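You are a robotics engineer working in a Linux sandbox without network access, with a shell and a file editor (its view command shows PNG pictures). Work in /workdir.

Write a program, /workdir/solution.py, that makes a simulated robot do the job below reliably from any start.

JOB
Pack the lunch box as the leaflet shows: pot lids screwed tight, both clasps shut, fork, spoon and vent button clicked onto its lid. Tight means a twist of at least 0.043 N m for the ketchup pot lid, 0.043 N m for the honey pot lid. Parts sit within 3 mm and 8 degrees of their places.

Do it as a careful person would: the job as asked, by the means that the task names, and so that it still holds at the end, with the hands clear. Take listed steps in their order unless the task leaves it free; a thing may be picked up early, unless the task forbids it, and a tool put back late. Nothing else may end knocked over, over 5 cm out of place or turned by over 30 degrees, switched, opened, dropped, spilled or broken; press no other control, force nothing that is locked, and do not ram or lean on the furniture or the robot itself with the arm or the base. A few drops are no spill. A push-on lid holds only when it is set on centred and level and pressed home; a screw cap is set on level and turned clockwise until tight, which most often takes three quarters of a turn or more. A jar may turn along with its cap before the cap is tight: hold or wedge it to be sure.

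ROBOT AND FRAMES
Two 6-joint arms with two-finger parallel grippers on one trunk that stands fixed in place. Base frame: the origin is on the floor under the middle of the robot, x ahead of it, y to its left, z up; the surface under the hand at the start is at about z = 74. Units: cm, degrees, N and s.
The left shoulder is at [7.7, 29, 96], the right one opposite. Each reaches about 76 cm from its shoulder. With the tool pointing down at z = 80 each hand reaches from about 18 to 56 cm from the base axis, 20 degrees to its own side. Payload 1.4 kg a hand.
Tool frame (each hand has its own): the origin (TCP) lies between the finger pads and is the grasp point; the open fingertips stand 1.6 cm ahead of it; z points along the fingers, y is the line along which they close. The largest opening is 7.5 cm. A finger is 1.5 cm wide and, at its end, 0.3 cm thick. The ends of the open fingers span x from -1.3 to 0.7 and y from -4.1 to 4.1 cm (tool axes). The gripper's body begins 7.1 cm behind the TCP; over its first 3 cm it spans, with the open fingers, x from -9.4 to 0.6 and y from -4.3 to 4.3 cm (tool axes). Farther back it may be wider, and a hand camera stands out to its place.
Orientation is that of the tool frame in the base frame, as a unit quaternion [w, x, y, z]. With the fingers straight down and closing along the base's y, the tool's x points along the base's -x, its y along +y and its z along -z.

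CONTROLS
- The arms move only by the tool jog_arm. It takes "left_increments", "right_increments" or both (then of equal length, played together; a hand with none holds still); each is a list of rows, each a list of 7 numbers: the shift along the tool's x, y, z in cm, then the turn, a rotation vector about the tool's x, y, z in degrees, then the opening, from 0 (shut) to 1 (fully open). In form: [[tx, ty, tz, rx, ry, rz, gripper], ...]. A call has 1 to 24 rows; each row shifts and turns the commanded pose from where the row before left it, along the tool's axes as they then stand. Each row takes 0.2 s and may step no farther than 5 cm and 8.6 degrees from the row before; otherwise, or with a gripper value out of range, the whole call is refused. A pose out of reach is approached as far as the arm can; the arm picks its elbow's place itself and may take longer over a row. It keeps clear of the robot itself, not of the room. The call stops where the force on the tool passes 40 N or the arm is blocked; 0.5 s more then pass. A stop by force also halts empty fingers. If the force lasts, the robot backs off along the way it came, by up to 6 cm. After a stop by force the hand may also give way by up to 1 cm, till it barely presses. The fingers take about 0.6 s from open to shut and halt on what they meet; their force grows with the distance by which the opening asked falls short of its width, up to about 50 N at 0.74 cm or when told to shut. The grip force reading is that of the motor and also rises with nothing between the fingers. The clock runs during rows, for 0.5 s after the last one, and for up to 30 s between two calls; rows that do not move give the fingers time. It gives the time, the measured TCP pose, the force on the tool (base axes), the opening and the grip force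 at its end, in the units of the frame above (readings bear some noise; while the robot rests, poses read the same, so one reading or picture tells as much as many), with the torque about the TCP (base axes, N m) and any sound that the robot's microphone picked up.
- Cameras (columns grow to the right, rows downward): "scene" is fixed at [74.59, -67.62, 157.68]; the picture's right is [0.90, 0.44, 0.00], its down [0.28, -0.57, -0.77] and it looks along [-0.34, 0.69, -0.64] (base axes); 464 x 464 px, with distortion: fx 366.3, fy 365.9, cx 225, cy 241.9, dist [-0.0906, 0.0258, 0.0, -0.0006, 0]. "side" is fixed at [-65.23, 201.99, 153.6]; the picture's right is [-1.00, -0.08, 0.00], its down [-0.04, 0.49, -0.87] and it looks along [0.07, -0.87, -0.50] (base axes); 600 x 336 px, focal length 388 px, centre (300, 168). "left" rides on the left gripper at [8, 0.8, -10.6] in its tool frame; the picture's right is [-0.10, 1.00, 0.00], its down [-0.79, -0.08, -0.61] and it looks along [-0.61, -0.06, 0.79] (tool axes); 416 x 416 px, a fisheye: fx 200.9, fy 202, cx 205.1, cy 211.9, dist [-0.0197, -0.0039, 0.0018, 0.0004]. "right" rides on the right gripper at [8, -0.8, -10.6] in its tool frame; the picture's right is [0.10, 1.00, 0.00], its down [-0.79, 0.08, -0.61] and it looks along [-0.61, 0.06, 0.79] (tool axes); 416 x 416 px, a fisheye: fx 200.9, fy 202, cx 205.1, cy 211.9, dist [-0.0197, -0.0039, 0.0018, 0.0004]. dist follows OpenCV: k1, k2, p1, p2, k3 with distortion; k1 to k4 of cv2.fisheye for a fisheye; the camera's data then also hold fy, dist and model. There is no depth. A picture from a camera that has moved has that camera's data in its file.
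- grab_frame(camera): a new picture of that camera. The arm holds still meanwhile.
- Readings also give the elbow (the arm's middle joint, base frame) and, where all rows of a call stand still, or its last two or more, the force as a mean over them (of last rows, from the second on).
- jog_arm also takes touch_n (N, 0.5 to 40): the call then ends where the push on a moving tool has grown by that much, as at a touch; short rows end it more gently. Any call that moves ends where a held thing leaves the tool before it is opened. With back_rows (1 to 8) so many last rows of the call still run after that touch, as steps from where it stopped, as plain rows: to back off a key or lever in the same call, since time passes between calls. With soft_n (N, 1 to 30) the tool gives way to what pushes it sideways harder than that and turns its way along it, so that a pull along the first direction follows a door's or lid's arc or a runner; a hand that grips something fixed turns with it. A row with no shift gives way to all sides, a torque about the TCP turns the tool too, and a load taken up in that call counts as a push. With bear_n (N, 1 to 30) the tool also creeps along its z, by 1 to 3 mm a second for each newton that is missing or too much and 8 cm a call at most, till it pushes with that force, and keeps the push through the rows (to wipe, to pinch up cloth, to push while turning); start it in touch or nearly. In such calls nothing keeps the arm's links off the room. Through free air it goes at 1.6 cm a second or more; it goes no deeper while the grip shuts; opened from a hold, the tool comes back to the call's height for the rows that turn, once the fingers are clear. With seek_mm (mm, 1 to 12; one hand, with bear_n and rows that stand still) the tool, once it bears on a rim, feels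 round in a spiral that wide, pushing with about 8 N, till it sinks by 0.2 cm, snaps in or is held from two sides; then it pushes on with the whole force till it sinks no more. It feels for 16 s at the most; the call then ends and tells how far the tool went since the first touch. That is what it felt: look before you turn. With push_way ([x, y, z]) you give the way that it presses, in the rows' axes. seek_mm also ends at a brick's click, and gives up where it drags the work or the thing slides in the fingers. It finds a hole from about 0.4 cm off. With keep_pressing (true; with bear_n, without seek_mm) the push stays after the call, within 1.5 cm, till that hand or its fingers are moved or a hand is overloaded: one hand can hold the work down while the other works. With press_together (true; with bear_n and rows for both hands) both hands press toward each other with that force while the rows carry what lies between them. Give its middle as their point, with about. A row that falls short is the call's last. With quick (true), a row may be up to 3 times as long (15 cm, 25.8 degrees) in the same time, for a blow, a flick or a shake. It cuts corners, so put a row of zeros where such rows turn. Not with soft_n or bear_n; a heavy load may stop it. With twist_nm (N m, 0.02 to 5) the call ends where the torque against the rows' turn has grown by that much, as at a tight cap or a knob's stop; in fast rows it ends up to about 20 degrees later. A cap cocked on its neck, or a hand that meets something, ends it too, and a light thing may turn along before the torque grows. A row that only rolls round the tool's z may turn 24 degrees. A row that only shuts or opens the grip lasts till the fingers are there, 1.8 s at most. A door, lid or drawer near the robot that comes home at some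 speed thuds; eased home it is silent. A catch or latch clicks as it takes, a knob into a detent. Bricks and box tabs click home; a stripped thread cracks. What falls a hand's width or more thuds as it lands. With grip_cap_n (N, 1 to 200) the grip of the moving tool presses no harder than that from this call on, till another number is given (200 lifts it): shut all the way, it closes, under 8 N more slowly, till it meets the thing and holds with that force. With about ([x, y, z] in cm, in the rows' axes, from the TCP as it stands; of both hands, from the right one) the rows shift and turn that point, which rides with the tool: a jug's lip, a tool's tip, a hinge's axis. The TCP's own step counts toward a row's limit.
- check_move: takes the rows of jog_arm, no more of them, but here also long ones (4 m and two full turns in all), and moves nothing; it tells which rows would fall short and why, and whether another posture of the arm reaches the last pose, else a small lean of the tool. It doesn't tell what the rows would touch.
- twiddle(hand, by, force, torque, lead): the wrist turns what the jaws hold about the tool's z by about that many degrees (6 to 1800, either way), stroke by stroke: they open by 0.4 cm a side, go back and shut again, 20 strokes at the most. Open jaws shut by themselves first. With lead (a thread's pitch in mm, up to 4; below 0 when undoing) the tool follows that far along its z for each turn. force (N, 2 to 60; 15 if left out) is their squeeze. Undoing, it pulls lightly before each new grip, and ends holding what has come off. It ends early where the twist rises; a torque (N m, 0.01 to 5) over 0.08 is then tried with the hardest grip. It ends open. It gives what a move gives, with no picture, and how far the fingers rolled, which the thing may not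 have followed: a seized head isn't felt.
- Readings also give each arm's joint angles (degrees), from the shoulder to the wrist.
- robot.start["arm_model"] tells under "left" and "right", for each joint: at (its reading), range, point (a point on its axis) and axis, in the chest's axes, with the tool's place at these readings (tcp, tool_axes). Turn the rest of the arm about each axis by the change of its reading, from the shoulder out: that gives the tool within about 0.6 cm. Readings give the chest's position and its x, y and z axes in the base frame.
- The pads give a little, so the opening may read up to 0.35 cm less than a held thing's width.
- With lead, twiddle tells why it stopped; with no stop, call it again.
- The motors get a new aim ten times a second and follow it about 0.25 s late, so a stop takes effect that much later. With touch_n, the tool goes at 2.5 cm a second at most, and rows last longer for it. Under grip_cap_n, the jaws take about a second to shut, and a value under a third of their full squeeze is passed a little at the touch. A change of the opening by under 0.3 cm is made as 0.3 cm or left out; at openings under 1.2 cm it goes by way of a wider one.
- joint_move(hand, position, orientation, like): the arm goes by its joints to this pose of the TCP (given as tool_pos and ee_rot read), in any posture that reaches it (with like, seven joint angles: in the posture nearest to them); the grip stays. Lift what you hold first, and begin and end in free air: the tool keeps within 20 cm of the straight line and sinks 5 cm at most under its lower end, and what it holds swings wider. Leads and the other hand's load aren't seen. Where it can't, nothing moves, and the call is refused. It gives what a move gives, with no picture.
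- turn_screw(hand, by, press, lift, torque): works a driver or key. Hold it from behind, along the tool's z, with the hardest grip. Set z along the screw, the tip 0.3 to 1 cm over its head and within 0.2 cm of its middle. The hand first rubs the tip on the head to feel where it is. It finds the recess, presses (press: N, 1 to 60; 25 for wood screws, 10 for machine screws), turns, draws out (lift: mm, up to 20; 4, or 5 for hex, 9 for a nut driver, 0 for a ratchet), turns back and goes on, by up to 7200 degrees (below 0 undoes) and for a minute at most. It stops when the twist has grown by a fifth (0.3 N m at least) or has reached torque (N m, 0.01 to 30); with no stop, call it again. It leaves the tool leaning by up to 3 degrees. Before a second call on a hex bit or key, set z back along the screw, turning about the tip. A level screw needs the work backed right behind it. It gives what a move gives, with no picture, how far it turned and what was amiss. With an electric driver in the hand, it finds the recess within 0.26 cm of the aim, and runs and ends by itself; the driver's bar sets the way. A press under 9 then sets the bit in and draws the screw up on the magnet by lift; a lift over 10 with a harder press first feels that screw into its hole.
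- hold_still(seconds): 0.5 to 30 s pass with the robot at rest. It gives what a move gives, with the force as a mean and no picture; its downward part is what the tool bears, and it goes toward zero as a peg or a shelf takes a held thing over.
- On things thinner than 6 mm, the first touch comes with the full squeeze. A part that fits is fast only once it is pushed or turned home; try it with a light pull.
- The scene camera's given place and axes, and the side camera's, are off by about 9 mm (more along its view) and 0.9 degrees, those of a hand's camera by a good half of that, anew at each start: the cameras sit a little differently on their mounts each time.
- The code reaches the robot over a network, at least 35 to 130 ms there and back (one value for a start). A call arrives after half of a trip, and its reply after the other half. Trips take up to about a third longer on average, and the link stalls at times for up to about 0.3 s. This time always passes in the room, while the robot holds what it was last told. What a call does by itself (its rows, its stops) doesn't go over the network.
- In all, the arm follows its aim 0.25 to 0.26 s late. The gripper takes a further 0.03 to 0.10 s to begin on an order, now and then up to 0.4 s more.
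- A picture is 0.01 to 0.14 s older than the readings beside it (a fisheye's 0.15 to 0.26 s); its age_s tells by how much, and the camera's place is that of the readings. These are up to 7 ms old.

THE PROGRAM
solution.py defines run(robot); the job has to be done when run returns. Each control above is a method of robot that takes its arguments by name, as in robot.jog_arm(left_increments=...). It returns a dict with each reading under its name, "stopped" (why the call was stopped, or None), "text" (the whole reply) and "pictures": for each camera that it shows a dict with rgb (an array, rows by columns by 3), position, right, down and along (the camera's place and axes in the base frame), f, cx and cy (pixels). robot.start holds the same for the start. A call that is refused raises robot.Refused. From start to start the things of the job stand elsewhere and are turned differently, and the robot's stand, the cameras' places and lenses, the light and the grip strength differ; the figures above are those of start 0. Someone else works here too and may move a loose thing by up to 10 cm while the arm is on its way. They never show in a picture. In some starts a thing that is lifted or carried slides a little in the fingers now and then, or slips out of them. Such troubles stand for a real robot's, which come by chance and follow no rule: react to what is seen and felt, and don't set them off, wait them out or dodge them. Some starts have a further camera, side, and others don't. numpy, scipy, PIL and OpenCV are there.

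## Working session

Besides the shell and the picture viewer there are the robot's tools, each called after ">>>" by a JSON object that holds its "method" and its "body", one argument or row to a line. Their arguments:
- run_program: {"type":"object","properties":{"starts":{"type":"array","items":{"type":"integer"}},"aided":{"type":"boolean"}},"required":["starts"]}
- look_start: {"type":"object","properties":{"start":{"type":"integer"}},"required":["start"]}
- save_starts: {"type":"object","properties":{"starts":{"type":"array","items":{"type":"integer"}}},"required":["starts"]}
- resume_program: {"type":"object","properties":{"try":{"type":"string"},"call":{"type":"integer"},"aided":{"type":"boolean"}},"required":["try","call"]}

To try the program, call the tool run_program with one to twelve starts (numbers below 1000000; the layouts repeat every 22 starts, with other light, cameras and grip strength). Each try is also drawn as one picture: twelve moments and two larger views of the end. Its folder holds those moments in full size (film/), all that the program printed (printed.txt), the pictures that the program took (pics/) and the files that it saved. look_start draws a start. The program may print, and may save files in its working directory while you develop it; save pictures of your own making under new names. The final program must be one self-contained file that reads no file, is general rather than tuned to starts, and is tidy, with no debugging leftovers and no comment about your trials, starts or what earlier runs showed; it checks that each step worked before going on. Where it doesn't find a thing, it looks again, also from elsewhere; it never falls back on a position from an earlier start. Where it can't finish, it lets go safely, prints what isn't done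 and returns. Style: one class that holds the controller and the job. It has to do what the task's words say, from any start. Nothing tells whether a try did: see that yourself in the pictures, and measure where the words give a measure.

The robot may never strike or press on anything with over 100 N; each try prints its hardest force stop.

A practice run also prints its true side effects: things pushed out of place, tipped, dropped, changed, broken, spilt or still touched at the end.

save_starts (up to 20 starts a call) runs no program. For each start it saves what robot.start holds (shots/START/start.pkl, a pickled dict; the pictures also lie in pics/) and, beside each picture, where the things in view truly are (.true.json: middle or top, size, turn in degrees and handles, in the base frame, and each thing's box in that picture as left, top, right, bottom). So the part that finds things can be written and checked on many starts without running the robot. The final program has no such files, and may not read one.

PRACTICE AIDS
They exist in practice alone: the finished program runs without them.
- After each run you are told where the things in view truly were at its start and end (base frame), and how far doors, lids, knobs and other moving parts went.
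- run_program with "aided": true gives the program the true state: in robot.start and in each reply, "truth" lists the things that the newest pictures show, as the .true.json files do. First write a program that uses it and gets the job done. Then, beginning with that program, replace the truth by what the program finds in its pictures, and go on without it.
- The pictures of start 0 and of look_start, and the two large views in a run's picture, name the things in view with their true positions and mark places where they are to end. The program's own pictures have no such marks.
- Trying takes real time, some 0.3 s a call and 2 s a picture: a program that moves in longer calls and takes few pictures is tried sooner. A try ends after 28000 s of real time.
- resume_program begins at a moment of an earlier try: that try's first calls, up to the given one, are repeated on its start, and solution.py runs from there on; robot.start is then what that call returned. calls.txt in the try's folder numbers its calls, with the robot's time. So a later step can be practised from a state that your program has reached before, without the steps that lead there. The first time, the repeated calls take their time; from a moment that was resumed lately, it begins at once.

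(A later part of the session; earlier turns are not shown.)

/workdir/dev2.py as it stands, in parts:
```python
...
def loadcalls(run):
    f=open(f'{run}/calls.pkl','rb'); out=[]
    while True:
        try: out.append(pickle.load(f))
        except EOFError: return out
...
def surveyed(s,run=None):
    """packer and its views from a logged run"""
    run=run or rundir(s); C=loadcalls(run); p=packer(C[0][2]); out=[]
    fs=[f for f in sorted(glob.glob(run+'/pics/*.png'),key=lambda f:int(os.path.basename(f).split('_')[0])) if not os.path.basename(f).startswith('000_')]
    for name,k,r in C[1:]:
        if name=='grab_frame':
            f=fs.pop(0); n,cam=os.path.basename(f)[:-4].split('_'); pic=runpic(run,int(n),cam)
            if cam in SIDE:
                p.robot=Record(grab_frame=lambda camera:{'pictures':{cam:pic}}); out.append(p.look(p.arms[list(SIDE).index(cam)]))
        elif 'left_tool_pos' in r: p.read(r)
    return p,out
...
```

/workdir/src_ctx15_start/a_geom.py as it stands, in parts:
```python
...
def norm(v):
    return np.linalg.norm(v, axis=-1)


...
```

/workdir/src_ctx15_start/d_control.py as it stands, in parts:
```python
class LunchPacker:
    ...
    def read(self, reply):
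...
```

```bash
cd /workdir && ls runs | grep ^051; ls ex; for f in $(grep -l -i "tomato" ex/*.py); do echo "== $f"; done; python3 - <<'E'
from dev2 import *
import glob
for d in sorted(glob.glob('runs/051_*')):
    C=loadcalls(d); print(d,len(C)); print(open(d+'/printed.txt').read()[-1500:])
E
```

```text
051_start16
051_start17
051_start18
051_start19
all.py
base.py
e1.py
e10.py
e11.py
e12.py
e13.py
e14.py
e2.py
e3.py
e4.py
e5.py
e6.py
e7.py
e8.py
e9.py
g1.py
g2.py
g3.py
g4.py
probe2.py
r.py
rec.py
== ex/e7.py
== ex/g4.py
runs/051_start16 253
tomato step 2.84/2.0 2.73/5.6 2.79/2.6L 2.77/3.6 2.81/2.4 2.74/0.1 2.63/0.1>2.86/0.1 2.74/0.1 2.56/0.1 2.76/0.0 2.76/0.1 2.81/3.4>2.56/0.1 2.73/0.1>2.86/0.1 2.72/0.1 2.60/0.0 2.60/0.1 2.70/0.0 2.70/0.0 2.70/0.1 2.80/0.1 2.80/0.1 2.80/0.1 2.70/0.0 2.70/0.0
cheese step 3.11/6.3 3.11/6.6 3.09/9.4 3.15/3.1 3.18/1.8 3.15/3.1 3.09/8.3 3.22/0.8
bread step 3.33/1.2 3.35/1.0 3.37/0.7L 3.30/1.8 3.42/0.3 3.33/1.3 3.44/1.0 3.36/0.7L

runs/051_start17 262
tomato shut 2.62/5.1 2.66/3.2 2.66/4.5 2.76/0.7 2.77/1.4 2.71/1.5 2.67/3.7 2.71/2.4 2.75/1.3 2.76/0.8 2.77/0.9 2.77/1.1>2.44/17.1 2.59/1.2>2.61/0.6 2.55/2.1 2.48/1.5 2.44/2.5 2.48/2.0 2.42/3.1 2.44/1.7 2.40/1.6 2.17/4.5 2.15/2.4 0.90/0.1>0.00/39.0 0.79/0.1>0.12/5.4
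cheese shut 3.12/5.0 3.18/2.1 3.13/5.4 3.18/2.4 3.19/1.7 3.23/0.5 3.13/5.0 3.13/5.2
bread shut 3.34/2.1 3.10/4.6 3.24/2.8 3.08/4.1 3.46/1.1 3.48/1.2 3.51/0.6 3.17/2.9

runs/051_start18 254
tomato step 2.77/4.1L 2.75/4.7 2.81/3.3 2.79/4.4L 2.82/2.7 2.86/1.6 2.89/1.7 2.75/4.2L 2.81/2.2>2.82/3.1 2.81/0.6L 2.70/0.0 2.70/0.0 2.58/0.0 2.79/0.0 2.69/0.1 2.69/0.2 2.69/0.1 2.60/0.0>2.86/0.1 2.69/0.0 2.69/0.0 2.69/0.1 2.69/0.1 2.58/0.1>2.87/0.1 2.79/0.0
cheese step 3.16/4.4 3.15/5.9 3.20/1.9 3.16/4.6 3.15/4.8 3.15/5.2 3.20/2.3 3.16/4.8
bread step 3.38/0.9 3.38/0.6 3.32/1.2 3.33/0.8 3.33/1.8 3.18/1.3L>3.20/1.9 3.20/1.6 3.32/1.1

runs/051_start19 253
tomato shut 2.93/1.8 2.81/4.6 2.81/4.6 2.81/4.8 2.93/0.3 2.81/4.1 2.81/4.1 2.81/4.5 2.81/5.2 2.77/5.2 2.77/5.0 2.77/5.3 2.77/4.1 2.85/2.9 2.81/4.0 2.81/4.0 2.81/4.2 2.85/2.9 2.70/4.3 2.77/2.5 2.81/2.1 2.70/4.9 2.77/3.2 2.62/4.4
cheese shut 3.12/4.2 3.15/2.0 3.12/3.9 3.08/5.5 3.15/2.6 3.15/0.7 3.15/3.0 3.08/5.0
bread shut 3.27/2.0 3.53/0.4 3.34/1.3 3.19/3.0 3.19/2.7 3.19/2.4 3.12/3.8 3.53/0.7
```

```bash
cd /workdir && cat ex/g4.py; python3 - <<'E'
from dev2 import *
import glob
for d in ['runs/051_start16','runs/051_start18']:
    C=loadcalls(d)
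    print(d)
    k0=0
    for i,(n,k,r) in enumerate(C):
        if n!='jog_arm': continue
        h=[x for x in('left','right') if x+'_increments' in k][0]
        op=[round(x[6]*7.5,2) for x in k[h+'_increments']]
        if k.get('grip_cap_n') and k0<22:
            k0+=1
            print(i,k.get('grip_cap_n'),sorted(set(op),reverse=True),len(op),r[h+'_width'],r[h+'_grasp_force'],(r['stopped'] or '')[:30])
E
```

```text
@guarded
def run(p):
    QUIET[0]=True; S=int(os.getcwd().split('start')[-1])
    p.attempt(p.survey)
    for name,w,n in (('tomato',2.92,24),('cheese',3.3,8),('bread',3.5,8)):
        part=p.named(name)[0]; ways=holds(name)
        plan=p.approach(part,np.zeros((2,len(ways.grips),1))); arm=plan.arm; wide=arm.opening
        goal=part.T@ways.tools[plan.grip,plan.take]
        p.poise(arm,goal,TIP*Z,.15,.35,by=[moved(goal,2*Z)]); p.sink(arm,goal,TIP*Z,4); o=[]
        def rd(): return '%.2f/%.1f%s'%(arm.width,p.reply[arm.hand+'_grasp_force'],'L' if p.reply['stopped'] else '')
        for k in range(n):
            p.grip(arm,w+.2,3,grip_cap_n=1)
            if S%2: arm.opening=0
            else: arm.opening=w-.14
            p.send((arm,[arm.q]),rest=4,alarms=0,grip_cap_n=1); a=rd()
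            p.send((arm,[arm.q]),rest=2,alarms=0,grip_cap_n=1); b=rd()
            o.append(a if a[:4]==b[:4] and 'L' not in b else a+'>'+b)
            p.grip(arm,w+.6,2)
        print(name,'shut' if S%2 else 'step',' '.join(o))
        p.grip(arm,wide); p.rise(arm,MAT+8)
runs/051_start16
72 1 [3.12] 4 3.09 0.0 
73 1 [2.78] 5 2.84 2.0 
74 1 [2.78] 3 2.84 1.7 
76 1 [3.12] 4 3.23 0.1 
77 1 [2.78] 5 2.73 5.6 
78 1 [2.78] 3 2.73 5.3 
80 1 [3.12] 4 3.14 0.1 
81 1 [2.78] 5 2.79 2.6 stopped in row 4 (right hand):
82 1 [2.78] 3 2.79 3.4 
84 1 [3.12] 4 3.09 0.1 
85 1 [2.78] 5 2.77 3.6 
86 1 [2.78] 3 2.77 3.9 
88 1 [3.12] 4 3.16 0.0 
89 1 [2.78] 5 2.81 2.4 
90 1 [2.78] 3 2.81 3.0 
92 1 [3.12] 4 2.93 0.4 
93 1 [2.78] 5 2.74 0.1 
94 1 [2.78] 3 2.74 0.0 
96 1 [3.12] 4 2.95 0.2 
97 1 [2.78] 5 2.63 0.1 
98 1 [2.78] 3 2.86 0.1 
100 1 [3.12] 4 3.15 0.0 
runs/051_start18
72 1 [3.12] 4 3.09 0.1 
73 1 [2.78] 5 2.77 4.1 stopped in row 3 (right hand):
74 1 [2.78] 3 2.77 4.1 
76 1 [3.12] 4 3.08 0.0 
77 1 [2.78] 5 2.75 4.7 
78 1 [2.78] 3 2.75 4.6 
80 1 [3.12] 4 3.15 0.0 
81 1 [2.78] 5 2.81 3.3 
82 1 [2.78] 3 2.81 3.1 
84 1 [3.12] 4 3.11 0.1 
85 1 [2.78] 5 2.79 4.4 stopped in row 4 (right hand):
86 1 [2.78] 3 2.79 4.4 
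88 1 [3.12] 4 3.18 0.0 
89 1 [2.78] 5 2.82 2.7 
90 1 [2.78] 3 2.82 2.3 
92 1 [3.12] 4 3.13 0.1 
93 1 [2.78] 5 2.86 1.6 
94 1 [2.78] 3 2.86 1.8 
96 1 [3.12] 4 3.16 0.0 
97 1 [2.78] 5 2.89 1.7 
98 1 [2.78] 3 2.89 1.8 
100 1 [3.12] 4 3.09 0.1 
```

```bash
cd /workdir && for f in g1 g2 g3; do echo "== $f"; cat ex/$f.py; done; for r in 041 042 043 044; do echo "== $r"; head -c 1100 runs/${r}_*/printed.txt; done
```

```text
== g1
def run(robot):
    h='right'; w0=robot.start[h+'_width']
    def g(o,rows=3,cap=None):
        k={} if cap is None else dict(grip_cap_n=cap)
        r=robot.jog_arm(**{h+'_increments':[[0,0,0,0,0,0,o/7.5]]*rows},**k)
        t=r['clock']-g.t; g.t=r['clock']
        return '%.2f/%.0f%s'%(r[h+'_width'],r[h+'_grasp_force'],'L' if r['stopped'] else '')
    g.t=robot.start['clock']
    for cap in (20,14,9,30):
        o=[]
        for k in range(10):
            o.append(g(0,5,cap)+'>'+g(0,3)); g(1.7+.05*k,2)
        print(cap,' '.join(o))
== g2
def run(robot):
    h='right'; w0=robot.start[h+'_width']
    def g(o,rows=3,cap=None):
        k={} if cap is None else dict(grip_cap_n=cap)
        r=robot.jog_arm(**{h+'_increments':[[0,0,0,0,0,0,o/7.5]]*rows},**k)
        t=r['clock']-g.t; g.t=r['clock']; g.w=r[h+'_width']
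        return '%.2f/%.1f%s(%.1f)'%(g.w,r[h+'_grasp_force'],'L' if r['stopped'] else '',t)
    g.t=robot.start['clock']
    wide,low=(4.6,2.6) if w0>5 else (4.0,2.5)
    for cap in (1,2,3):
        o=[]
        for k in range(12):
            a=g(0,1,cap); b=g(0,5); w=g.w; g(wide+.037*k,1); o.append(a+'>'+b[:-5])
            if w<low: break
        print('cap',cap,' '.join(o))
        if w<low: break
== g3
@guarded
def run(p):
    load(p,'040_start2',283); p.read(p.robot.start); part=p.named('pink cup')[0]; step=STEPS[6]; ways=holds(part.name)
    for cap,dz in ((4,0),(4,-.3),(7,0),(7,-.3),(10,-.1),(2.5,-.1),(7,.25),(4,-.15),(7,-.15),(14,-.15)):
        QUIET[0]=True
        plan=p.approach(part,p.seating(step,p.box.T,p.seat_room(step))); arm=plan.arm
        goal=moved(part.T@ways.tools[plan.grip,plan.take],dz*Z)
        p.poise(arm,goal,TIP*Z,.15,.35,by=[moved(goal,2*Z)]); p.sink(arm,goal,TIP*Z,4); d=gap(p.tool(arm),goal)[:3]+dz*Z; o=[]
        def rd(): o.append('%.2f/%.1f%s'%(arm.width,p.reply[arm.hand+'_grasp_force'],'L' if p.reply['stopped'] else ''))
        arm.opening=0
        for k in range(3): p.send((arm,[arm.q]),rest=4,alarms=0,grip_cap_n=cap); rd()
        p.go(arm,moved(p.tool(arm),3*Z),pace=1.8,rest=0,alarms=0); rd(); p.send((arm,[]),rest=6,alarms=0); rd()
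        v=p.look(arm); t=[t for t in p.robot.truth if 'pink' in t['name']][0]; p.note('held',view=v,part=('pink cup',moved(part.T,3*Z)))
        print(cap,dz,d.round(2),' '.join(o),t['foot_top_z'],t['tilt'])
        p.go(arm,moved(goal,.1*Z),pace=1.0); p.grip(arm,7.2); p.rise(arm,MAT+6)
== 041
3.15>3.11/0.0(1.2) 2.76>2.80/3.6(0.8) 2.76>2.80/3.4(0.8) 2.76>2.80/3.5(1.6) 4.00>3.99/0.1(1.1)
3.15>3.18/0.0(1.2) 2.76>2.80/0.1L(1.0) 2.76>2.80/0.0(0.8) 2.76>2.80/0.0(1.5) 4.00>3.99/0.1(1.2)
3.15>3.18/0.2(1.2) 2.76>2.80/0.0(0.8) 2.76>2.80/0.0(0.8) 2.76>2.80/0.1(1.5) 4.00>3.99/0.1(1.2)
3.15>3.18/0.1(1.0) 2.76>2.80/0.1(0.8) 2.76>2.80/0.1(0.8) 2.76>2.80/0.1(1.5) 4.00>3.99/0.0(1.2)
3.15>3.18/0.0(1.2) 2.76>2.80/0.0(1.0) 2.76>2.80/0.0(0.7) 2.76>2.80/0.0(1.6) 4.00>3.99/0.0(1.2)
3.15>3.18/0.1(1.2) 2.76>2.80/0.0(0.9) 2.76>2.80/0.1(0.8) 2.76>2.80/0.0(1.6) 4.00>3.99/0.0(1.2)
 2.76>2.80/0.1(1.0) 2.76>2.80/0.0(0.8) 2.76>2.80/0.0(1.5) 4.00>3.99/0.1(1.2)
 2.76>2.80/0.0(0.8) 2.76>2.80/0.1(0.8) 2.76>2.80/0.1(1.6) 4.00>3.99/0.0(1.1)
 2.76>2.80/0.0(0.8) 2.76>2.80/0.0(0.8) 2.76>2.80/0.1(1.6) 4.00>3.99/0.1(1.2)
 2.76>2.80/0.0(1.0) 2.76>2.80/0.1(0.7) 2.76>2.80/0.2(1.6) 4.00>3.99/0.0(1.2)
== 042
0.90>0.83/0.5(1.2) 0.30>0.44/12.1(1.7) 0.30>0.44/12.2(0.8) 0.30>0.44/12.0(0.8) 0.30>0.44/19.9(1.8) 1.80>1.84/0.1(1.2)
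0.90>0.85/0.1(1.0) 0.30>0.35/9.7(1.7) 0.30>0.39/9.4(1.3) 0.30>0.41/10.4(0.8) 0.30>0.41/10.7(1.6) 1.80>1.82/0.0(1.6)
 0.30>0.41/3.5L(2.3) 0.30>0.25/56.8L(0.9) 0.30>0.25/56.8(0.8) 0.30>0.25/56.9(1.6) 1.80>1.77/0.2(1.2)
 0.30>0.35/7.7L(1.1) 0.30>0.37/7.6(0.8) 0.30>0.37/7.9(0.8) 0.30>0.37/8.2(1.6) 1.80>1.77/0.1(1.2)
0.90>0.92/0.0(1.0) 0.34>0.37/5.7(0.8) 0.34>0.37/4.8(0.8) 0.34>0.37/5.0(0.8) 0.34>0.39/6.6(1.6) 1.80>1.77/0.0(1.2)
0.90>0.94/0.1(1.2) 0.34>0.39/5.7(0.8) 0.34>0.37/4.5(0.8) 0.34>0.37/4.6(0.8) 0.34>0.37/4.2(1.6) 1.80>1.77/0.0(1.0)
 0.34>0.44/0.2L(1.0) 0.34>0.23/56.6(1.3) 0.34>0.21/57.0(0.8) 0.34>0.16/56.9(1.6) 1.80>1.84/0.1(2.4)
 0.34>0.32/4.2(1.0) 0.34>0.30/4.4(0.8) 0.34>0.30/3.2(0.8) 0.34>0.30/3.8(1.6) 1.80>1.82/0.1(1.2)
0.90>0.83/0.1(1.0) 0.38>0.35/3.6(1.0) 0.38>0.35/2.9(0.8) 0.38>0.35/2.6(0.8) 0.38>0.32/2.6(1.6) 1.80>1.84/0.0(1.2)
0.90>0.87/0.0(1.2) 0.38>0.37/2.3(1.2) 0.38>0.37/2.6(0.8) 0.38>0.35/1.9(0.8) 0.38>0.35/2.0(1.6) 1.80>1.75/0.1(1.1)
 0.38>0.37/3.3(1== 043
cap 1 2.83/1.9(1.9)>2.83/2.1 2.76/4.9(1.6)>2.76/4.8 2.87/1.9(1.6)>2.87/1.1 2.83/2.8(1.6)>2.83/2.8 2.87/2.0(1.6)>2.87/1.8 2.90/1.2(1.5)>2.90/1.0 2.90/1.6(1.6)>2.90/1.3 2.90/1.1(1.8)>2.69/5.5 2.76/2.8(1.8)>2.76/3.2 2.80/2.1(1.8)>2.80/2.2 2.76/3.3(1.8)>2.76/3.4 2.80/1.7(1.8)>2.80/2.4
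cap 2 2.83/1.1(1.8)>2.83/1.5 2.76/2.7(1.6)>2.76/2.6 2.83/2.0(1.5)>2.83/2.0 2.83/1.3(1.6)>2.83/1.1 2.73/3.7(1.6)>2.73/3.8 2.83/1.0(1.5)>2.59/4.8 2.69/3.4(1.8)>2.69/2.7 2.66/4.0(1.8)>2.66/3.5 2.69/1.6(1.8)>2.69/2.4 2.73/1.5(1.8)>2.73/1.7 2.76/1.0(1.7)>2.52/5.4 2.55/5.1(2.0)>2.55/4.3
cap 3 2.59/2.6(1.9)>2.59/2.5 2.52/5.4(1.8)>2.52/5.6 2.55/4.8(1.8)>2.55/5.1 2.62/2.0(1.8)>2.62/2.7 2.48/10.6(1.6)>2.48/6.6
== 044
cap 1 3.48/1.7(1.9)>3.50/1.6 3.34/2.5(1.5)>3.33/2.2 3.38/2.1(1.6)>3.38/2.8 3.51/1.4(1.6)>3.53/2.2 3.48/1.9(1.6)>3.48/2.0 3.33/2.3(1.6)>3.33/2.3 3.36/2.9(1.8)>3.36/2.1 3.31/2.1(1.8)>3.31/2.0 3.44/2.7(1.8)>3.44/1.9 3.38/2.0(1.7)>3.40/3.3 3.46/2.1(1.7)>3.44/2.3 3.42/3.3(1.8)>3.42/3.6
cap 2 3.17/1.8(1.8)>3.19/3.1 3.46/3.2(1.5)>3.44/2.3 3.38/3.3(1.7)>3.38/2.9 3.44/2.9(1.6)>3.44/2.9 3.48/2.8(1.6)>3.48/1.2 3.51/2.1(1.6)>3.51/2.1 3.53/1.7(1.5)>3.53/1.5 3.31/2.8(1.7)>3.29/2.6 3.34/2.7(1.8)>3.34/2.6 3.31/2.5(1.8)>3.31/2.9 3.34/2.1(1.7)>3.34/3.2 3.40/2.7(1.7)>3.40/2.8
cap 3 3.29/2.7(1.8)>3.29/2.0 3.34/2.0(1.6)>3.36/2.9 3.42/3.0(1.5)>3.42/2.3 2.94/4.5(1.8)>2.94/4.2 3.08/7.5(1.8)>2.89/5.4 2.94/5.0(1.8)>2.93/4.0 3.10/2.5(1.9)>3.10/2.0 2.96/5.7(1.7)>2.93/4.0 2.96/5.5(1.9)>2.94/4.1 3.06/7.8(2.0)>2.89/4.7 3.15/2.4(1.8)>2.72/5.8 2.83/5.1(1.9)>2.81/4.0
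```

```bash
cd /workdir && python3 - <<'E'
from dev2 import *
import glob
for d in sorted(glob.glob('runs/05[34]_*')):
    C=loadcalls(d)
    for i,(n,k,r) in enumerate(C):
        if n=='jog_arm' and k.get('grip_cap_n')==1:
            h=[x for x in('left','right') if x+'_increments' in k][0]
            p=next(C[m][2] for m in range(i-1,-1,-1) if h+'_width' in C[m][2])
            rows=np.array(k[h+'_increments'])
            print(d[5:8],d[-2:],p[h+'_width'],r[h+'_width'],r[h+'_grasp_force'],'dt %.2f'%(r['clock']-p['clock']),len(rows),'first %.2f %.2f'%(norm(rows[0,:3]),norm(rows[0,3:6])),(r['stopped'] or '')[:30], np.round(np.subtract(r[h+'_tool_pos'],p[h+'_tool_pos']),2))
C=loadcalls('runs/054_start41'); print(C[167][2]['text'])
E
```

```text
053 24 4.8 2.92 1.4 dt 3.60 15 first 0.79 1.11  [0.05 0.01 0.03]
053 31 4.71 2.93 1.1 dt 3.70 15 first 0.58 0.96  [0.04 0.   0.02]
053 32 4.77 2.9 1.4 dt 3.60 15 first 0.47 0.78  [ 0.08 -0.09  0.05]
053 33 4.71 2.84 2.1 dt 3.60 15 first 0.69 0.97  [0.09 0.   0.13]
053 34 4.74 2.87 1.3 dt 3.60 15 first 0.42 0.74  [ 0.02 -0.04  0.04]
053 34 3.34 2.73 4.4 dt 3.60 15 first 0.68 0.72  [ 0.05 -0.02  0.08]
053 35 4.79 2.74 4.1 dt 3.60 15 first 0.62 0.90  [ 0.04 -0.02  0.04]
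053 35 4.72 2.84 1.3 dt 3.60 15 first 0.33 0.57  [-0.02  0.03  0.  ]
053 36 4.71 2.85 2.6 dt 3.50 15 first 0.54 0.75  [0.15 0.04 0.14]
053 36 4.76 2.76 4.9 dt 3.50 15 first 0.62 0.73  [ 0.03 -0.02  0.04]
053 37 4.72 2.86 1.3 dt 3.60 15 first 0.75 1.15  [0.09 0.06 0.04]
054 38 4.71 2.85 1.3 dt 3.60 15 first 0.59 0.92  [ 0.14 -0.03  0.05]
054 39 4.71 2.85 2.4 dt 3.60 15 first 0.78 1.16  [-0.06  0.12  0.08]
054 40 4.78 2.9 1.7 dt 3.50 15 first 0.88 1.21  [0.01 0.03 0.08]
054 40 4.74 2.59 6.2 dt 4.10 15 first 0.51 0.90  [-0.03  0.04  0.01]
054 41 4.76 2.46 4.7 dt 4.20 15 first 0.54 0.70  [0.09 0.16 0.04]
054 41 4.73 2.58 2.5 dt 3.60 15 first 0.70 0.84  [-0.02  0.05  0.02]
054 42 4.77 2.74 3.8 dt 3.60 15 first 0.46 0.75  [-0.01  0.05  0.04]
054 43 4.19 2.75 3.1 dt 3.60 15 first 0.54 0.83  [ 0.01 -0.07  0.02]
054 44 4.69 2.84 2.6 dt 3.60 15 first 0.54 0.81  [ 0.05 -0.07  0.02]
054 44 4.78 2.87 0.5 dt 3.50 15 first 0.50 0.54  [0.04 0.02 0.01]
054 45 4.79 2.92 1.1 dt 3.60 15 first 0.65 0.91  [0.04 0.08 0.11]
clock: 310.7
left_tool_pos: [24.87, 37.23, 98.86]
left_ee_rot: [-0.006, 0.004, 1.0, -0.005]
left_wrist_force: [0.4, 0.0, -0.7]
left_mean force: [0.88, -0.01, -0.54]
left_torque: [-0.01, 0.0, 0.02]
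left_width: 6.83
left_grasp_force: 0.1
left_joint angles: [-17.4, -5.5, 0.0, 108.0, 78.3, 89.6, -17.9]
left_elbow: [5.48, 29.81, 122.3]
right_tool_pos: [43.2, -11.55, 77.83]
right_ee_rot: [-0.023, -0.398, 0.917, -0.014]
right_wrist_force: [1.8, 0.9, -1.3]
right_mean force: [-2.43, -1.18, -0.08]
right_torque: [-0.01, 0.01, -0.03]
right_width: 2.46
right_grasp_force: 4.7
right_joint angles: [28.8, 54.6, 0.0, 71.7, 56.4, 91.3, -18.1]
right_elbow: [26.61, -18.7, 111.3]
right joints allow a turn about the tool's z of: [140.0, -100.0]
chest position: [-0.01, -0.0, 95.99]
chest axes: [[1.0, 0.0, 0.0], [0.0, 1.0, 0.0], [0.0, 0.0, 1.0]]
```

```bash
cd /workdir && python3 - <<'E'
from dev2 import *
import glob,collections
ex=collections.defaultdict(list); rowsx=[]
for d in sorted(glob.glob('runs/05[34]_*')):
    C=loadcalls(d)
    for i,(n,k,r) in enumerate(C):
        if n=='jog_arm' and C[i-1][0]=='jog_arm' and not r['stopped']:
            h=[x for x in('left','right') if x+'_increments' in k][0]
            p=C[i-1][2]; rows=np.array(k[h+'_increments'])
            e=r['clock']-p['clock']-.2*len(rows)-.5
            cap=k.get('grip_cap_n')
            ex[(cap if cap in (1,1.5,5) else None)].append(e)
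            if cap==1.5: rowsx.append((round(e,1),p[h+'_width'],r[h+'_width'],r[h+'_grasp_force']))
for k,v in ex.items(): print(k,len(v),sorted(collections.Counter(np.round(v,1).tolist()).items())[:14])
for x in sorted(rowsx): print('%.1f:%.1f>%.2f/%.0f'%x,end='  ')
E
```

```text
None 9293 [(-0.1, 8), (0.0, 1242), (0.1, 6152), (0.2, 1638), (0.3, 111), (0.4, 16), (0.5, 4), (0.6, 42), (0.7, 10), (0.8, 2), (0.9, 2), (1.0, 3), (1.1, 1), (1.2, 1)]
5 104 [(0.0, 15), (0.1, 63), (0.2, 12), (0.6, 8), (0.7, 3), (0.8, 1), (0.9, 2)]
1.5 60 [(0.0, 11), (0.1, 37), (0.2, 11), (0.6, 1)]
1 22 [(0.0, 4), (0.1, 15), (0.2, 1), (0.6, 1), (0.7, 1)]
0.0:4.8>3.26/2  0.0:4.9>3.14/6  0.0:5.0>3.07/4  0.0:5.1>3.06/3  0.0:5.2>3.09/6  0.0:5.2>3.14/3  0.0:5.2>3.16/4  0.0:5.3>3.08/2  0.0:5.3>3.26/1  0.0:5.3>3.27/1  0.0:5.4>3.06/4  0.1:4.3>3.31/2  0.1:4.5>3.26/2  0.1:4.8>3.15/5  0.1:5.0>3.04/4  0.1:5.0>3.05/4  0.1:5.0>3.42/2  0.1:5.0>3.08/5  0.1:5.1>3.12/6  0.1:5.1>3.08/3  0.1:5.2>3.07/5  0.1:5.2>3.12/3  0.1:5.2>3.14/3  0.1:5.2>3.14/6  0.1:5.2>3.15/5  0.1:5.2>3.08/4  0.1:5.2>3.15/1  0.1:5.2>3.13/4  0.1:5.2>3.13/6  0.1:5.2>3.16/2  0.1:5.3>3.23/2  0.1:5.3>3.11/4  0.1:5.3>3.28/2  0.1:5.3>3.47/2  0.1:5.3>3.27/2  0.1:5.3>3.28/2  0.1:5.3>3.30/2  0.1:5.3>3.30/2  0.1:5.4>3.04/3  0.1:5.4>3.11/3  0.1:5.4>3.31/2  0.1:5.4>3.10/2  0.1:5.4>3.26/0  0.1:5.4>3.30/2  0.1:5.4>3.14/3  0.1:5.4>3.53/2  0.1:5.4>3.23/2  0.1:5.4>3.31/1  0.2:4.9>3.17/1  0.2:5.2>0.00/0  0.2:5.2>3.12/4  0.2:5.2>3.10/6  0.2:5.3>3.29/2  0.2:5.3>3.05/4  0.2:5.3>3.28/2  0.2:5.3>3.29/1  0.2:5.4>3.29/2  0.2:5.4>3.31/2  0.2:5.4>3.52/2  0.6:4.3>2.37/7  
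```

```bash
cd /workdir && python3 - <<'E'
from dev2 import *
import glob,collections
o=[];c5=[]
for d in sorted(glob.glob('runs/05[34]_*')):
    C=loadcalls(d)
    for i,(n,k,r) in enumerate(C):
        if n=='jog_arm' and C[i-1][0]=='jog_arm' and not r['stopped']:
            h=[x for x in('left','right') if x+'_increments' in k][0]
            p=C[i-1][2]; rows=np.array(k[h+'_increments'])
            e=r['clock']-p['clock']-.2*len(rows)-.5
            cap=k.get('grip_cap_n')
            s='%.1f c%s o%.1f n%d %.2f/%.0f>%.2f/%.0f'%(e,cap,rows[-1,6]*7.5,len(rows),p[h+'_width'],p[h+'_grasp_force'],r[h+'_width'],r[h+'_grasp_force'])
            if e>.45 and cap not in (1,1.5,5): o.append(s.replace('cNone',''))
            if e>.45 and cap==5: c5.append(s)
print(' | '.join(o)); print(); print(' | '.join(c5))
E
```

```text
3.9  o7.5 n18 7.49/0>7.49/0 | 30.1  o3.0 n21 7.49/0>3.00/0 | 0.6 c30 o0.0 n5 2.50/0>0.27/29 | 0.6 c30 o0.0 n5 2.26/0>0.31/30 | 5.6  o4.3 n10 7.49/0>4.29/0 | 0.6  o4.9 n3 4.21/21>4.91/0 | 5.9  o3.2 n22 7.49/0>3.20/0 | 1.8  o7.5 n6 7.49/0>7.49/0 | 1.6  o7.5 n6 7.49/0>7.49/0 | 1.9  o7.5 n6 7.49/0>7.49/0 | 4.0  o7.5 n13 7.49/0>7.49/0 | 30.1  o3.0 n16 7.49/0>3.12/0 | 0.6 c30 o0.0 n5 2.43/0>0.27/32 | 0.6 c30 o0.0 n5 2.28/0>0.34/32 | 0.6  o3.1 n3 2.93/1>2.93/1 | 3.9  o3.4 n17 7.49/0>3.34/0 | 4.0  o7.5 n16 7.50/0>7.50/0 | 30.1  o3.0 n16 7.50/0>3.10/0 | 0.6 c30 o0.0 n5 2.29/0>0.33/30 | 0.6 c30 o0.0 n5 2.24/0>0.33/30 | 1.0  o5.3 n10 4.47/0>5.37/0 | 1.0  o3.0 n3 2.40/4>2.99/0 | 4.0  o6.1 n22 7.46/0>6.05/0 | 4.0  o5.9 n18 7.48/0>5.98/0 | 3.4  o4.8 n15 7.48/0>4.80/0 | 1.2  o0.0 n15 7.50/0>2.00/0 | 3.9  o7.5 n14 7.50/0>7.50/0 | 30.1  o3.0 n21 7.50/0>3.04/0 | 0.6 c30 o0.0 n5 2.60/0>0.29/29 | 0.6 c30 o0.0 n5 2.29/0>0.33/30 | 0.6 c30 o0.0 n5 2.22/0>0.33/30 | 4.0  o4.8 n15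 7.50/0>4.71/0 | 4.0  o4.7 n18 7.48/0>4.69/0 | 2.4  o4.7 n14 7.48/0>4.80/0 | 5.3  o4.7 n24 7.50/0>4.71/0 | 0.6  o0.0 n24 4.07/22>3.78/21 | 0.6  o0.0 n24 4.07/22>3.92/21 | 6.4  o2.5 n24 7.50/0>2.53/0 | 0.6  o0.0 n21 4.22/20>4.18/22 | 4.3  o7.5 n12 7.50/0>7.50/0 | 30.1  o3.0 n20 7.50/0>3.06/0 | 0.7 c30 o0.0 n5 2.42/0>0.28/31 | 3.0  o5.9 n17 7.50/0>6.00/0 | 0.6  o0.0 n2 4.20/21>4.19/26 | 2.3  o6.2 n24 7.49/0>6.19/0 | 0.7  o0.0 n4 4.19/24>4.19/23 | 2.3  o6.2 n24 7.48/0>6.18/0 | 2.2  o6.2 n24 7.50/0>6.20/0 | 2.1  o6.2 n24 7.49/0>6.19/0 | 2.2  o6.2 n24 7.48/0>6.18/0 | 3.8  o7.5 n12 7.49/0>7.49/0 | 30.1  o3.0 n20 7.49/0>3.04/0 | 0.7 c30 o0.0 n5 2.41/0>0.26/29 | 0.6 c30 o0.0 n5 2.24/0>0.33/29 | 0.6  o0.6 n3 0.00/44>0.59/0 | 0.6  o2.5 n3 1.22/30>2.41/0 | 2.3  o7.5 n3 7.50/0>7.50/0 | 4.5  o7.5 n16 7.50/0>7.50/0 | 30.1  o3.0 n21 7.50/0>3.08/0 | 0.6 c30 o0.0 n5 2.42/0>0.28/30 | 0.6 c30 o0.0 n5 2.25/0>0.32/31 | 0.6 c30 o0.0 n5 2.23/0>0.32/31 | 4.3  o7.5 n14 7.50/0>7.50/0 | 30.2  o3.0 n21 7.50/0>3.04/0 | 0.6  o4.9 n3 4.20/20>4.90/0 | 4.0  o7.5 n16 7.49/0>7.49/0 | 30.1  o3.0 n19 7.49/0>3.04/0 | 0.7 c30 o0.0 n5 2.55/0>0.27/31 | 0.6 c30 o0.0 n5 2.28/0>0.34/31 | 0.6 c30 o0.0 n5 2.24/0>0.34/31 | 4.0  o7.5 n14 7.50/0>7.50/0 | 30.1  o3.0 n20 7.50/0>3.04/0 | 0.7 c30 o0.0 n5 2.21/0>0.32/31 | 0.6 c30 o0.0 n5 2.23/0>0.32/31 | 0.7  o0.0 n2 3.52/2>3.15/2 | 2.0  o7.5 n6 7.45/0>7.45/0 | 2.2  o4.0 n23 7.50/0>4.00/0 | 1.0  o2.5 n3 1.22/28>2.42/0 | 3.9  o7.5 n14 7.50/0>7.50/0 | 30.1  o3.0 n22 7.50/0>3.04/0 | 7.0  o7.4 n11 4.10/0>7.39/0 | 0.6 c30 o0.0 n5 2.58/0>0.29/29 | 10.1  o7.4 n11 7.49/0>7.49/0 | 0.6  o0.0 n4 2.59/6>2.59/5 | 0.7  o0.0 n19 2.59/5>2.59/6 | 0.8  o0.0 n2 2.59/6>2.59/6 | 0.5  o0.0 n2 2.59/6>2.59/6 | 0.7  o0.0 n2 2.59/6>2.59/6 | 0.9  o0.0 n2 2.59/6>2.59/6 | 0.6  o0.0 n2 2.59/5>2.59/6 | 1.1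  o0.0 n2 2.59/6>2.59/5 | 0.8  o0.0 n3 2.59/5>2.59/5 | 0.6 c45 o0.0 n5 3.17/0>1.36/36 | 4.0  o7.5 n24 7.50/0>7.50/0 | 30.1  o3.0 n22 7.50/0>3.05/0 | 0.6  o0.0 n4 4.48/6>5.01/2 | 0.6 c30 o0.0 n5 2.55/0>0.28/30 | 0.6 c30 o0.0 n5 2.27/0>0.34/31 | 0.6 c30 o0.0 n5 2.24/0>0.34/31 | 3.5  o6.1 n14 7.50/0>6.10/0 | 3.4  o5.3 n11 7.45/0>5.35/0 | 0.6  o3.8 n3 3.42/2>3.81/0 | 0.9  o2.5 n3 1.37/50>2.55/0 | 0.6  o0.0 n2 2.04/33>2.10/31 | 3.8  o7.5 n14 7.51/0>7.51/0 | 30.1  o2.0 n21 7.51/0>2.02/0 | 0.6 c30 o0.0 n5 2.57/0>0.29/31 | 7.0  o5.9 n18 7.47/0>5.87/0 | 0.6 c30 o0.0 n5 2.59/0>0.29/32 | 0.7 c30 o0.0 n5 2.41/0>0.32/30 | 3.0  o3.0 n16 7.51/0>3.02/0 | 4.0  o7.5 n12 7.49/0>7.49/0 | 30.1  o3.0 n19 7.49/0>3.04/0 | 0.6 c30 o0.0 n5 2.50/0>0.29/31 | 0.6 c30 o0.0 n5 2.43/0>0.32/32 | 0.7 c24 o0.0 n5 4.90/0>4.22/25 | 3.8  o7.5 n12 7.50/0>7.50/0 | 30.0  o3.0 n21 7.50/0>3.06/0 | 0.6 c30 o0.0 n5 2.24/0>0.32/31 | 0.6 c30 o0.0 n5 2.23/0>0.34/31 | 3.9  o7.5 n14 7.51/0>7.51/0 | 30.1  o3.0 n19 7.51/0>3.06/0 | 0.6 c30 o0.0 n5 2.28/0>0.34/29 | 0.5 c30 o0.0 n5 2.24/0>0.34/29 | 0.5 c20 o0.0 n5 6.09/0>4.15/16 | 0.5 c24 o0.0 n5 4.93/0>4.22/22

0.6 c5 o0.0 n15 7.41/0>4.14/17 | 0.6 c5 o0.0 n15 7.45/0>4.60/4 | 0.9 c5 o0.0 n15 7.41/0>4.20/5 | 0.7 c5 o0.0 n15 7.40/0>4.60/7 | 0.6 c5 o0.0 n15 7.44/0>4.32/3 | 0.9 c5 o0.0 n15 7.41/0>4.60/6 | 0.8 c5 o0.0 n15 7.49/0>4.29/13 | 0.7 c5 o0.0 n15 7.43/0>4.21/3 | 0.6 c5 o0.0 n15 7.39/0>4.45/9 | 0.6 c5 o0.0 n15 7.50/0>4.51/6 | 0.6 c5 o0.0 n15 7.50/0>4.51/7 | 0.6 c5 o0.0 n15 7.50/0>4.34/5 | 0.7 c5 o0.0 n15 7.42/0>4.31/5 | 0.6 c5 o0.0 n15 7.45/0>4.36/4
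```

```bash
cd /workdir && python3 - <<'E'
from dev2 import *
import glob,collections
o=[]
for d in sorted(glob.glob('runs/04[3-9]_*')+glob.glob('runs/05[0-4]_*')):
    try: C=loadcalls(d)
    except Exception as e: continue
    ok=True; cnt=0
    for i,(n,k,r) in enumerate(C):
        if n=='jog_arm' and k.get('grip_cap_n')==1:
            h=[x for x in('left','right') if x+'_increments' in k][0]
            p=next(C[m][2] for m in range(i-1,-1,-1) if h+'_width' in C[m][2])
            rows=np.array(k[h+'_increments'])
            if rows[-1,6]==0 and p[h+'_width']>3.02 and 2.2<r[h+'_width']<3.02 and ok and cnt<7:
                last=[C[m][1][h+'_increments'][-1][6]*7.5 for m in range(i-1,max(i-12,0),-1) if h+'_increments' in C[m][1] and C[m][0]=='jog_arm']
                o.append((p[h+'_width'],r[h+'_width'],r[h+'_grasp_force'],last[0] if last else 0,d[6:8]+'_'+d.split('start')[1])); cnt+=1
            if r[h+'_width']<2.68: ok=False
print(' | '.join('%.2f(%.2f)>%.2f/%.1f %s'%(a,e,b,c,dd) for a,b,c,e,dd in sorted(o)))
E
```

```text
3.12(3.12)>2.81/4.1 51_19 | 3.12(3.12)>2.81/4.5 51_19 | 3.12(3.12)>2.81/4.6 51_19 | 3.12(3.12)>2.81/4.6 51_19 | 3.12(3.12)>2.81/4.8 51_19 | 3.12(3.12)>2.81/5.2 51_19 | 3.15(3.12)>2.81/4.1 51_19 | 3.34(3.26)>2.73/4.4 53_34 | 4.10(4.13)>2.58/8.9 50_19 | 4.19(4.18)>2.75/3.1 54_43 | 4.21(4.17)>2.77/2.7 50_21 | 4.56(4.68)>2.76/4.9 52_4 | 4.62(4.45)>2.78/3.3 52_7 | 4.69(4.65)>2.84/2.6 54_44 | 4.70(4.75)>2.83/1.3 50_14 | 4.70(4.75)>2.92/1.5 52_6 | 4.71(4.75)>2.84/2.1 53_33 | 4.71(4.75)>2.85/1.3 54_38 | 4.71(4.75)>2.85/2.4 54_39 | 4.71(4.75)>2.85/2.6 53_36 | 4.71(4.75)>2.92/0.8 50_18 | 4.71(4.75)>2.93/1.1 53_31 | 4.72(4.75)>2.80/9.5 52_8 | 4.72(4.75)>2.84/1.3 53_35 | 4.72(4.75)>2.86/1.3 53_37 | 4.72(4.75)>2.86/2.6 50_14 | 4.72(4.75)>2.87/0.8 52_0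 | 4.72(4.75)>2.94/0.9 52_0 | 4.74(4.75)>2.59/6.2 54_40 | 4.74(4.75)>2.87/1.3 53_34 | 4.74(4.75)>2.97/0.4 48_2 | 4.75(4.75)>2.96/0.9 52_1 | 4.76(4.75)>2.46/4.7 54_41 | 4.76(4.75)>2.76/4.9 53_36 | 4.76(4.75)>2.78/7.2 52_7 | 4.76(4.75)>2.91/2.7 50_16 | 4.77(4.75)>2.74/3.8 54_42 | 4.77(4.75)>2.90/1.4 53_32 | 4.77(4.75)>2.91/1.7 52_3 | 4.77(4.75)>2.91/2.0 52_4 | 4.78(4.75)>2.87/0.5 54_44 | 4.78(4.75)>2.90/1.7 54_40 | 4.78(4.75)>2.98/0.3 50_18 | 4.79(4.75)>2.74/4.1 53_35 | 4.79(4.75)>2.92/1.1 54_45 | 4.79(4.75)>2.92/2.0 50_17 | 4.80(4.75)>2.92/1.4 53_24
```

```bash
cd /workdir && for n in "ice pack" bread "purple cup" "pink cup" cheese tomato; do echo "== $n"; python3 t_l2.py "$n" 54 | cut -c1-150; python3 t_l2.py "$n" 52 53 | tail -1; done
```

```text
== ice pack
054_38 r7. bel [-.02 -.03  1.02] true [-.   -.06] z2.1 rel [-.   -.06] end [-.   -.06] tx [-. -1.]
054_39 r21 bel [ .03 -.04  1.07] true [ .06 -.1 ] z2.0 rel [ .06 -.1 ] end [ .06 -.1 ] tx [-.  1.]
054_40 r. bel [-.03  .03  1.11] true [.04 .13] z2.1 rel [.04 .13] end [.04 .13] tx [. 1.]
054_41 r28 bel [.02 .03 1.11] true [-.  .] z2.1 rel [-.  .] end [-.  .] tx [ .1 -1. ]
054_42 r14 bel [-.02  .04  1.1 ] true [.05 .06] z2.1 rel [.05 .06] end [.05 .06] tx [-. -1.]
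054_43 r. bel [.05 .   1.71] true [.1  .13] z2.8 rel [.1  .03] end [.1  .03] tx [. 1.]
054_44 r14 bel [ .02 -.02  1.3 ] true [-.04 -.04] z2.3 rel [-.04 -.04] end [-.04 -.04] tx [-.1 -1. ]
054_45 r28 bel [-.    .03  1.04] true [-.03  .14] z2.0 rel [-.03  .14] end [-.03  .14] tx [-. -1.]
tool axes: true-believed, release shift, rise shift [ 0.03 -0.03  0.    0.    0.    0.  ] [0.08 0.04 0.03 0.   0.   0.  ]
tool axes: true-believed, release shift, rise shift [ 0.08 -0.01  0.    0.    0.    0.  ] [0.1  0.06 0.06 0.11 0.01 0.05]
== bread
054_38 r7. bel [-.   -.06  .34] true [ .1  -.17] z3.1 rel [-.   -.06] end [-.   -.06] tx [ . -1.]
054_38 r7. bel [ .   -.02  .31] true [-.    .04] z4.6 rel [-.    .04] end [-.    .04] tx [ . -1.]
054_39 r. bel [-.02 -.01  .37] true [ .02 -.01] z3.0 rel [.11 .03] end [-.12  .03] tx [-.  1.]
054_39 r. bel [ .03 -.03  .27] true [.06 .12] z4.3 rel [.06 .12] end [.06 .12] tx [-.  1.]
054_40 r7. bel [-.05  .02  .31] true [-.05  .09] z2.9 rel [-.05  .09] end [-.05  .09] tx [. 1.]
054_40 r7. bel [-.   -.02  .33] true [.   .22] z4.6 rel [-.03  .31] end [.1  .26] tx [. 1.]
054_41 r28 bel [.02 .01 .69] true [ .1 -.1] z3.4 rel [ .2 -.1] end [ .2 -.1] tx [ .1 -1. ]
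054_41 r28 bel [ .05 -.06  .12] true [-.  -.2] z4.3 rel [-.  -.2] end [ .3 -.3] tx [ .1 -1. ]
054_41 l. bel [-.02 -.08  .26] true [-.  -.1] z4.5 rel [-.  -.1] end [-.  -.1] tx [-. -1.]
054_42 r14 bel [.01 .   .28] true [ .01 -.04] z2.8 rel [ .01 -.04] end [ .01 -.04] tx [-. -1.]
054_42 r14 bel [ .06 -.05  .4 ] true [ .06 -.17] z4.7 rel [-.03 -.13] end [ .06 -.17] tx [ . -1.]
054_43 r7. bel [ .02 -.04  .17] true [-.1   .24] z2.9 rel [-.1   .24] end [-.1   .24] tx [. 1.]
054_43 r. bel [ .02 -.06  .17] true [-.    .04] z4.4 rel [-.    .04] end [-.1   .04] tx [. 1.]
054_44 r14 bel [ .02 -.03  .12] true [ .01 -.17] z2.8 rel [ .01 -.17] end [ .01 -.17] tx [-.1 -1. ]
054_44 r21 bel [ .03 -.03  .07] true [ .01 -.17] z4.3 rel [ .01 -.17] end [ .01 -.17] tx [-. -1.]
054_45 r14 bel [-.   -.04  .34] true [-.06 -.17] z3.0 rel [ .03 -.15] end [ .03 -.15] tx [-. -1.]
054_45 r14 bel [.03 .05 .4 ] true [-.15  .22] z4.5 rel [-.25  .19] end [-.25  .19] tx [-. -1.]
054_45 l7. bel [.13 .23 .98] true [-.06  .24] z5.2 rel [-.12  .53] end [-.12  .53] tx [ . -1.]
054_45 l7. bel [ .   -.1   .21] true [-.09 -.08] z4.5 rel [-.06 -.17] end [-.16 -.2 ] tx [ . -1.]
tool axes: true-believed, release shift, rise shift [0.11 0.   0.   0.   0.   0.  ] [0.1  0.08 0.08 0.06 0.03 0.09]
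tool axes: true-believed, release shift, rise shift nan nan
== purple cup
054_38 r. bel [-.06  .05  .28] true [-.06 -.1 ] z2.0 rel [-.06 -.1 ] end [-.06 -.1 ] tx [ . -1.]
054_39 r14 bel [ .06 -.03  .26] true [ .1  -.02] z2.0 rel [ .1  -.02] end [ .1  -.02] tx [-.1  1. ]
054_40 r. bel [-.01 -.05  .45] true [ .04 -.13] z2.1 rel [ .04 -.13] end [ .04 -.13] tx [-. -1.]
054_41 r7. bel [-.04  .    .34] true [-.1 -.1] z2.0 rel [-.1 -.1] end [-.1 -.1] tx [ .1 -1. ]
054_42 r7. bel [ .04 -.02  .21] true [ .03 -.02] z1.9 rel [ .03 -.02] end [ .03 -.02] tx [-. -1.]
054_43 r7. bel [ .02 -.03  .26] true [-.06  .2 ] z2.0 rel [-.06  .2 ] end [-.06  .2 ] tx [. 1.]
054_44 r. bel [.   .08 .43] true [-.04 -.08] z2.1 rel [-.    .02] end [-.    .02] tx [-.1 -1. ]
054_45 r. bel [ .03 -.01  .23] true [-.09 -.01] z1.9 rel [-.07 -.11] end [-.07 -.11] tx [ . -1.]
tool axes: true-believed, release shift, rise shift [ 0.09 -0.02  0.    0.    0.    0.  ] [0.08 0.06 0.05 0.01 0.   0.  ]
tool axes: true-believed, release shift, rise shift nan nan
== pink cup
054_38 r14 bel [-.   -.01  .33] true [ .06 -.1 ] z2.1 rel [ .06 -.1 ] end [ .06 -.1 ] tx [ . -1.]
054_39 r. bel [-.05  .02  .37] true [.08 .11] z1.8 rel [.08 .11] end [.08 .11] tx [-.  1.]
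054_40 l14 bel [-.02 -.05  .33] true [ .03 -.05] z2.1 rel [ .03 -.05] end [ .03 -.05] tx [ . -1.]
054_41 l7. bel [-.   -.01  .22] true [ .  -.1] z1.9 rel [ .  -.1] end [ .  -.1] tx [ . -1.]
054_42 l14 bel [-.01 -.02  .44] true [ .02 -.11] z2.1 rel [ .02 -.11] end [ .02 -.11] tx [ . -1.]
054_43 l. bel [ .04 -.01  .22] true [-.04  .1 ] z1.9 rel [-.04  .1 ] end [-.04  .1 ] tx [-.  1.]
054_44 r14 bel [-.02 -.08  .13] true [.04 .08] z1.7 rel [.04 .08] end [.04 .08] tx [-. -1.]
054_45 r7. bel [-.02 -.01  .3 ] true [-.08 -.13] z2.1 rel [-.08 -.13] end [-.08 -.13] tx [ . -1.]
tool axes: true-believed, release shift, rise shift [0.09 0.04 0.   0.   0.   0.  ] [0.09 0.07 0.   0.   0.   0.  ]
tool axes: true-believed, release shift, rise shift nan nan
== cheese
054_38 r. bel [-.04  .05  .88] true [-.06  .1 ] z2.6 rel [-.06  .2 ] end [-.06  .2 ] tx [ .7 -.7]
054_39 r14 bel [-.03 -.05  1.01] true [ .14 -.11] z2.6 rel [ .14 -.11] end [ .14 -.11] tx [-.9  .5]
054_40 r. bel [ .07 -.03  .83] true [ .   -.04] z2.7 rel [ .1 -. ] end [ .1 -. ] tx [ .9 -.5]
054_41 r7. bel [-.01 -.04  .92] true [-.2 -.1] z2.5 rel [-.2 -.1] end [-.2 -.1] tx [ .8 -.7]
054_42 r14 bel [-.01  .06  1.  ] true [-.06  .02] z2.8 rel [-.06  .02] end [-.06  .02] tx [ .3 -1. ]
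054_43 l7. bel [-.01 -.01  .8 ] true [-.16  .1 ] z2.6 rel [-.16  .1 ] end [-.16  .1 ] tx [ 1.  -.3]
054_44 l14 bel [ .02 -.04  1.02] true [-.    .02] z2.8 rel [-.    .02] end [-.    .02] tx [-.9 -.5]
054_45 r7. bel [.03 .   .67] true [-.09 -.01] z2.5 rel [-.36 -.18] end [-.36 -.18] tx [ .7 -.7]
tool axes: true-believed, release shift, rise shift [-0.06 -0.05  0.    0.    0.    0.  ] [0.07 0.07 0.04 0.11 0.   0.  ]
tool axes: true-believed, release shift, rise shift [-0.08 -0.01  0.    0.    0.    0.  ] [0.09 0.09 0.09 0.08 0.   0.  ]
== tomato
054_38 r. bel [ .06 -.05  .49] true [ .16 -.  ] z2.8 rel [ .16 -.1 ] end [ .16 -.1 ] tx [ 1.  -.2]
054_39 r. bel [-.04 -.04  .43] true [-.01  .07] z2.6 rel [-.05  .16] end [-.05  .16] tx [-.  1.]
054_40 r7. bel [-.01 -.01  .19] true [-.    .04] z2.3 rel [ .12 -.02] end [ .12 -.02] tx [ 1.  -.3]
054_41 r14 bel [ .01 -.05  .37] true [ .  -.1] z2.6 rel [ .1 -.1] end [ .1 -.1] tx [ .8 -.6]
054_42 r14 bel [ .02 -.02  .65] true [ .02 -.11] z2.9 rel [ .11 -.15] end [ .11 -.15] tx [ .3 -1. ]
054_43 r. bel [ .04 -.05  .41] true [-.04  .1 ] z2.6 rel [-.04  .1 ] end [-.04  .1 ] tx [-.5  .9]
054_44 l7. bel [-.03 -.01  .37] true [ .   -.02] z2.6 rel [-.09  .02] end [-.09  .02] tx [-1.  -.2]
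054_45 r. bel [.   .05 .2 ] true [-.01 -.01] z2.5 rel [-.11 -.03] end [-.11 -.03] tx [1.  .2]
tool axes: true-believed, release shift, rise shift [ 0.05 -0.01  0.07  0.    0.    0.  ] [0.07 0.04 0.07 0.06 0.   0.  ]
tool axes: true-believed, release shift, rise shift [-0.    0.03  0.    0.    0.    0.  ] [0.06 0.11 0.02 0.04 0.03 0.04]
numpy/_core/fromnumeric.py:3860: RuntimeWarning: Mean of empty slice.
  return _methods._mean(a, axis=axis, dtype=dtype,
numpy/_core/_methods.py:144: RuntimeWarning: invalid value encountered in scalar divide
  ret = ret.dtype.type(ret / rcount)
numpy/_core/_methods.py:222: RuntimeWarning: Degrees of freedom <= 0 for slice
  ret = _var(a, axis=axis, dtype=dtype, out=out, ddof=ddof,
numpy/_core/_methods.py:180: RuntimeWarning: invalid value encountered in divide
  arrmean = um.true_divide(arrmean, div, out=arrmean,
numpy/_core/_methods.py:214: RuntimeWarning: invalid value encountered in scalar divide
  ret = ret.dtype.type(ret / rcount)
numpy/_core/fromnumeric.py:3860: RuntimeWarning: Mean of empty slice.
  return _methods._mean(a, axis=axis, dtype=dtype,
numpy/_core/_methods.py:144: RuntimeWarning: invalid value encountered in scalar divide
  ret = ret.dtype.type(ret / rcount)
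numpy/_core/_methods.py:222: RuntimeWarning: Degrees of freedom <= 0 for slice
  ret = _var(a, axis=axis, dtype=dtype, out=out, ddof=ddof,
numpy/_core/_methods.py:180: RuntimeWarning: invalid value encountered in divide
  arrmean = um.true_divide(arrmean, div, out=arrmean,
numpy/_core/_methods.py:214: RuntimeWarning: invalid value encountered in scalar divide
  ret = ret.dtype.type(ret / rcount)
numpy/_core/fromnumeric.py:3860: RuntimeWarning: Mean of empty slice.
  return _methods._mean(a, axis=axis, dtype=dtype,
numpy/_core/_methods.py:144: RuntimeWarning: invalid value encountered in scalar divide
  ret = ret.dtype.type(ret / rcount)
numpy/_core/_methods.py:222: RuntimeWarning: Degrees of freedom <= 0 for slice
  ret = _var(a, axis=axis, dtype=dtype, out=out, ddof=ddof,
numpy/_core/_methods.py:180: RuntimeWarning: invalid value encountered in divide
  arrmean = um.true_divide(arrmean, div, out=arrmean,
numpy/_core/_methods.py:214: RuntimeWarning: invalid value encountered in scalar divide
  ret = ret.dtype.type(ret / rcount)
```

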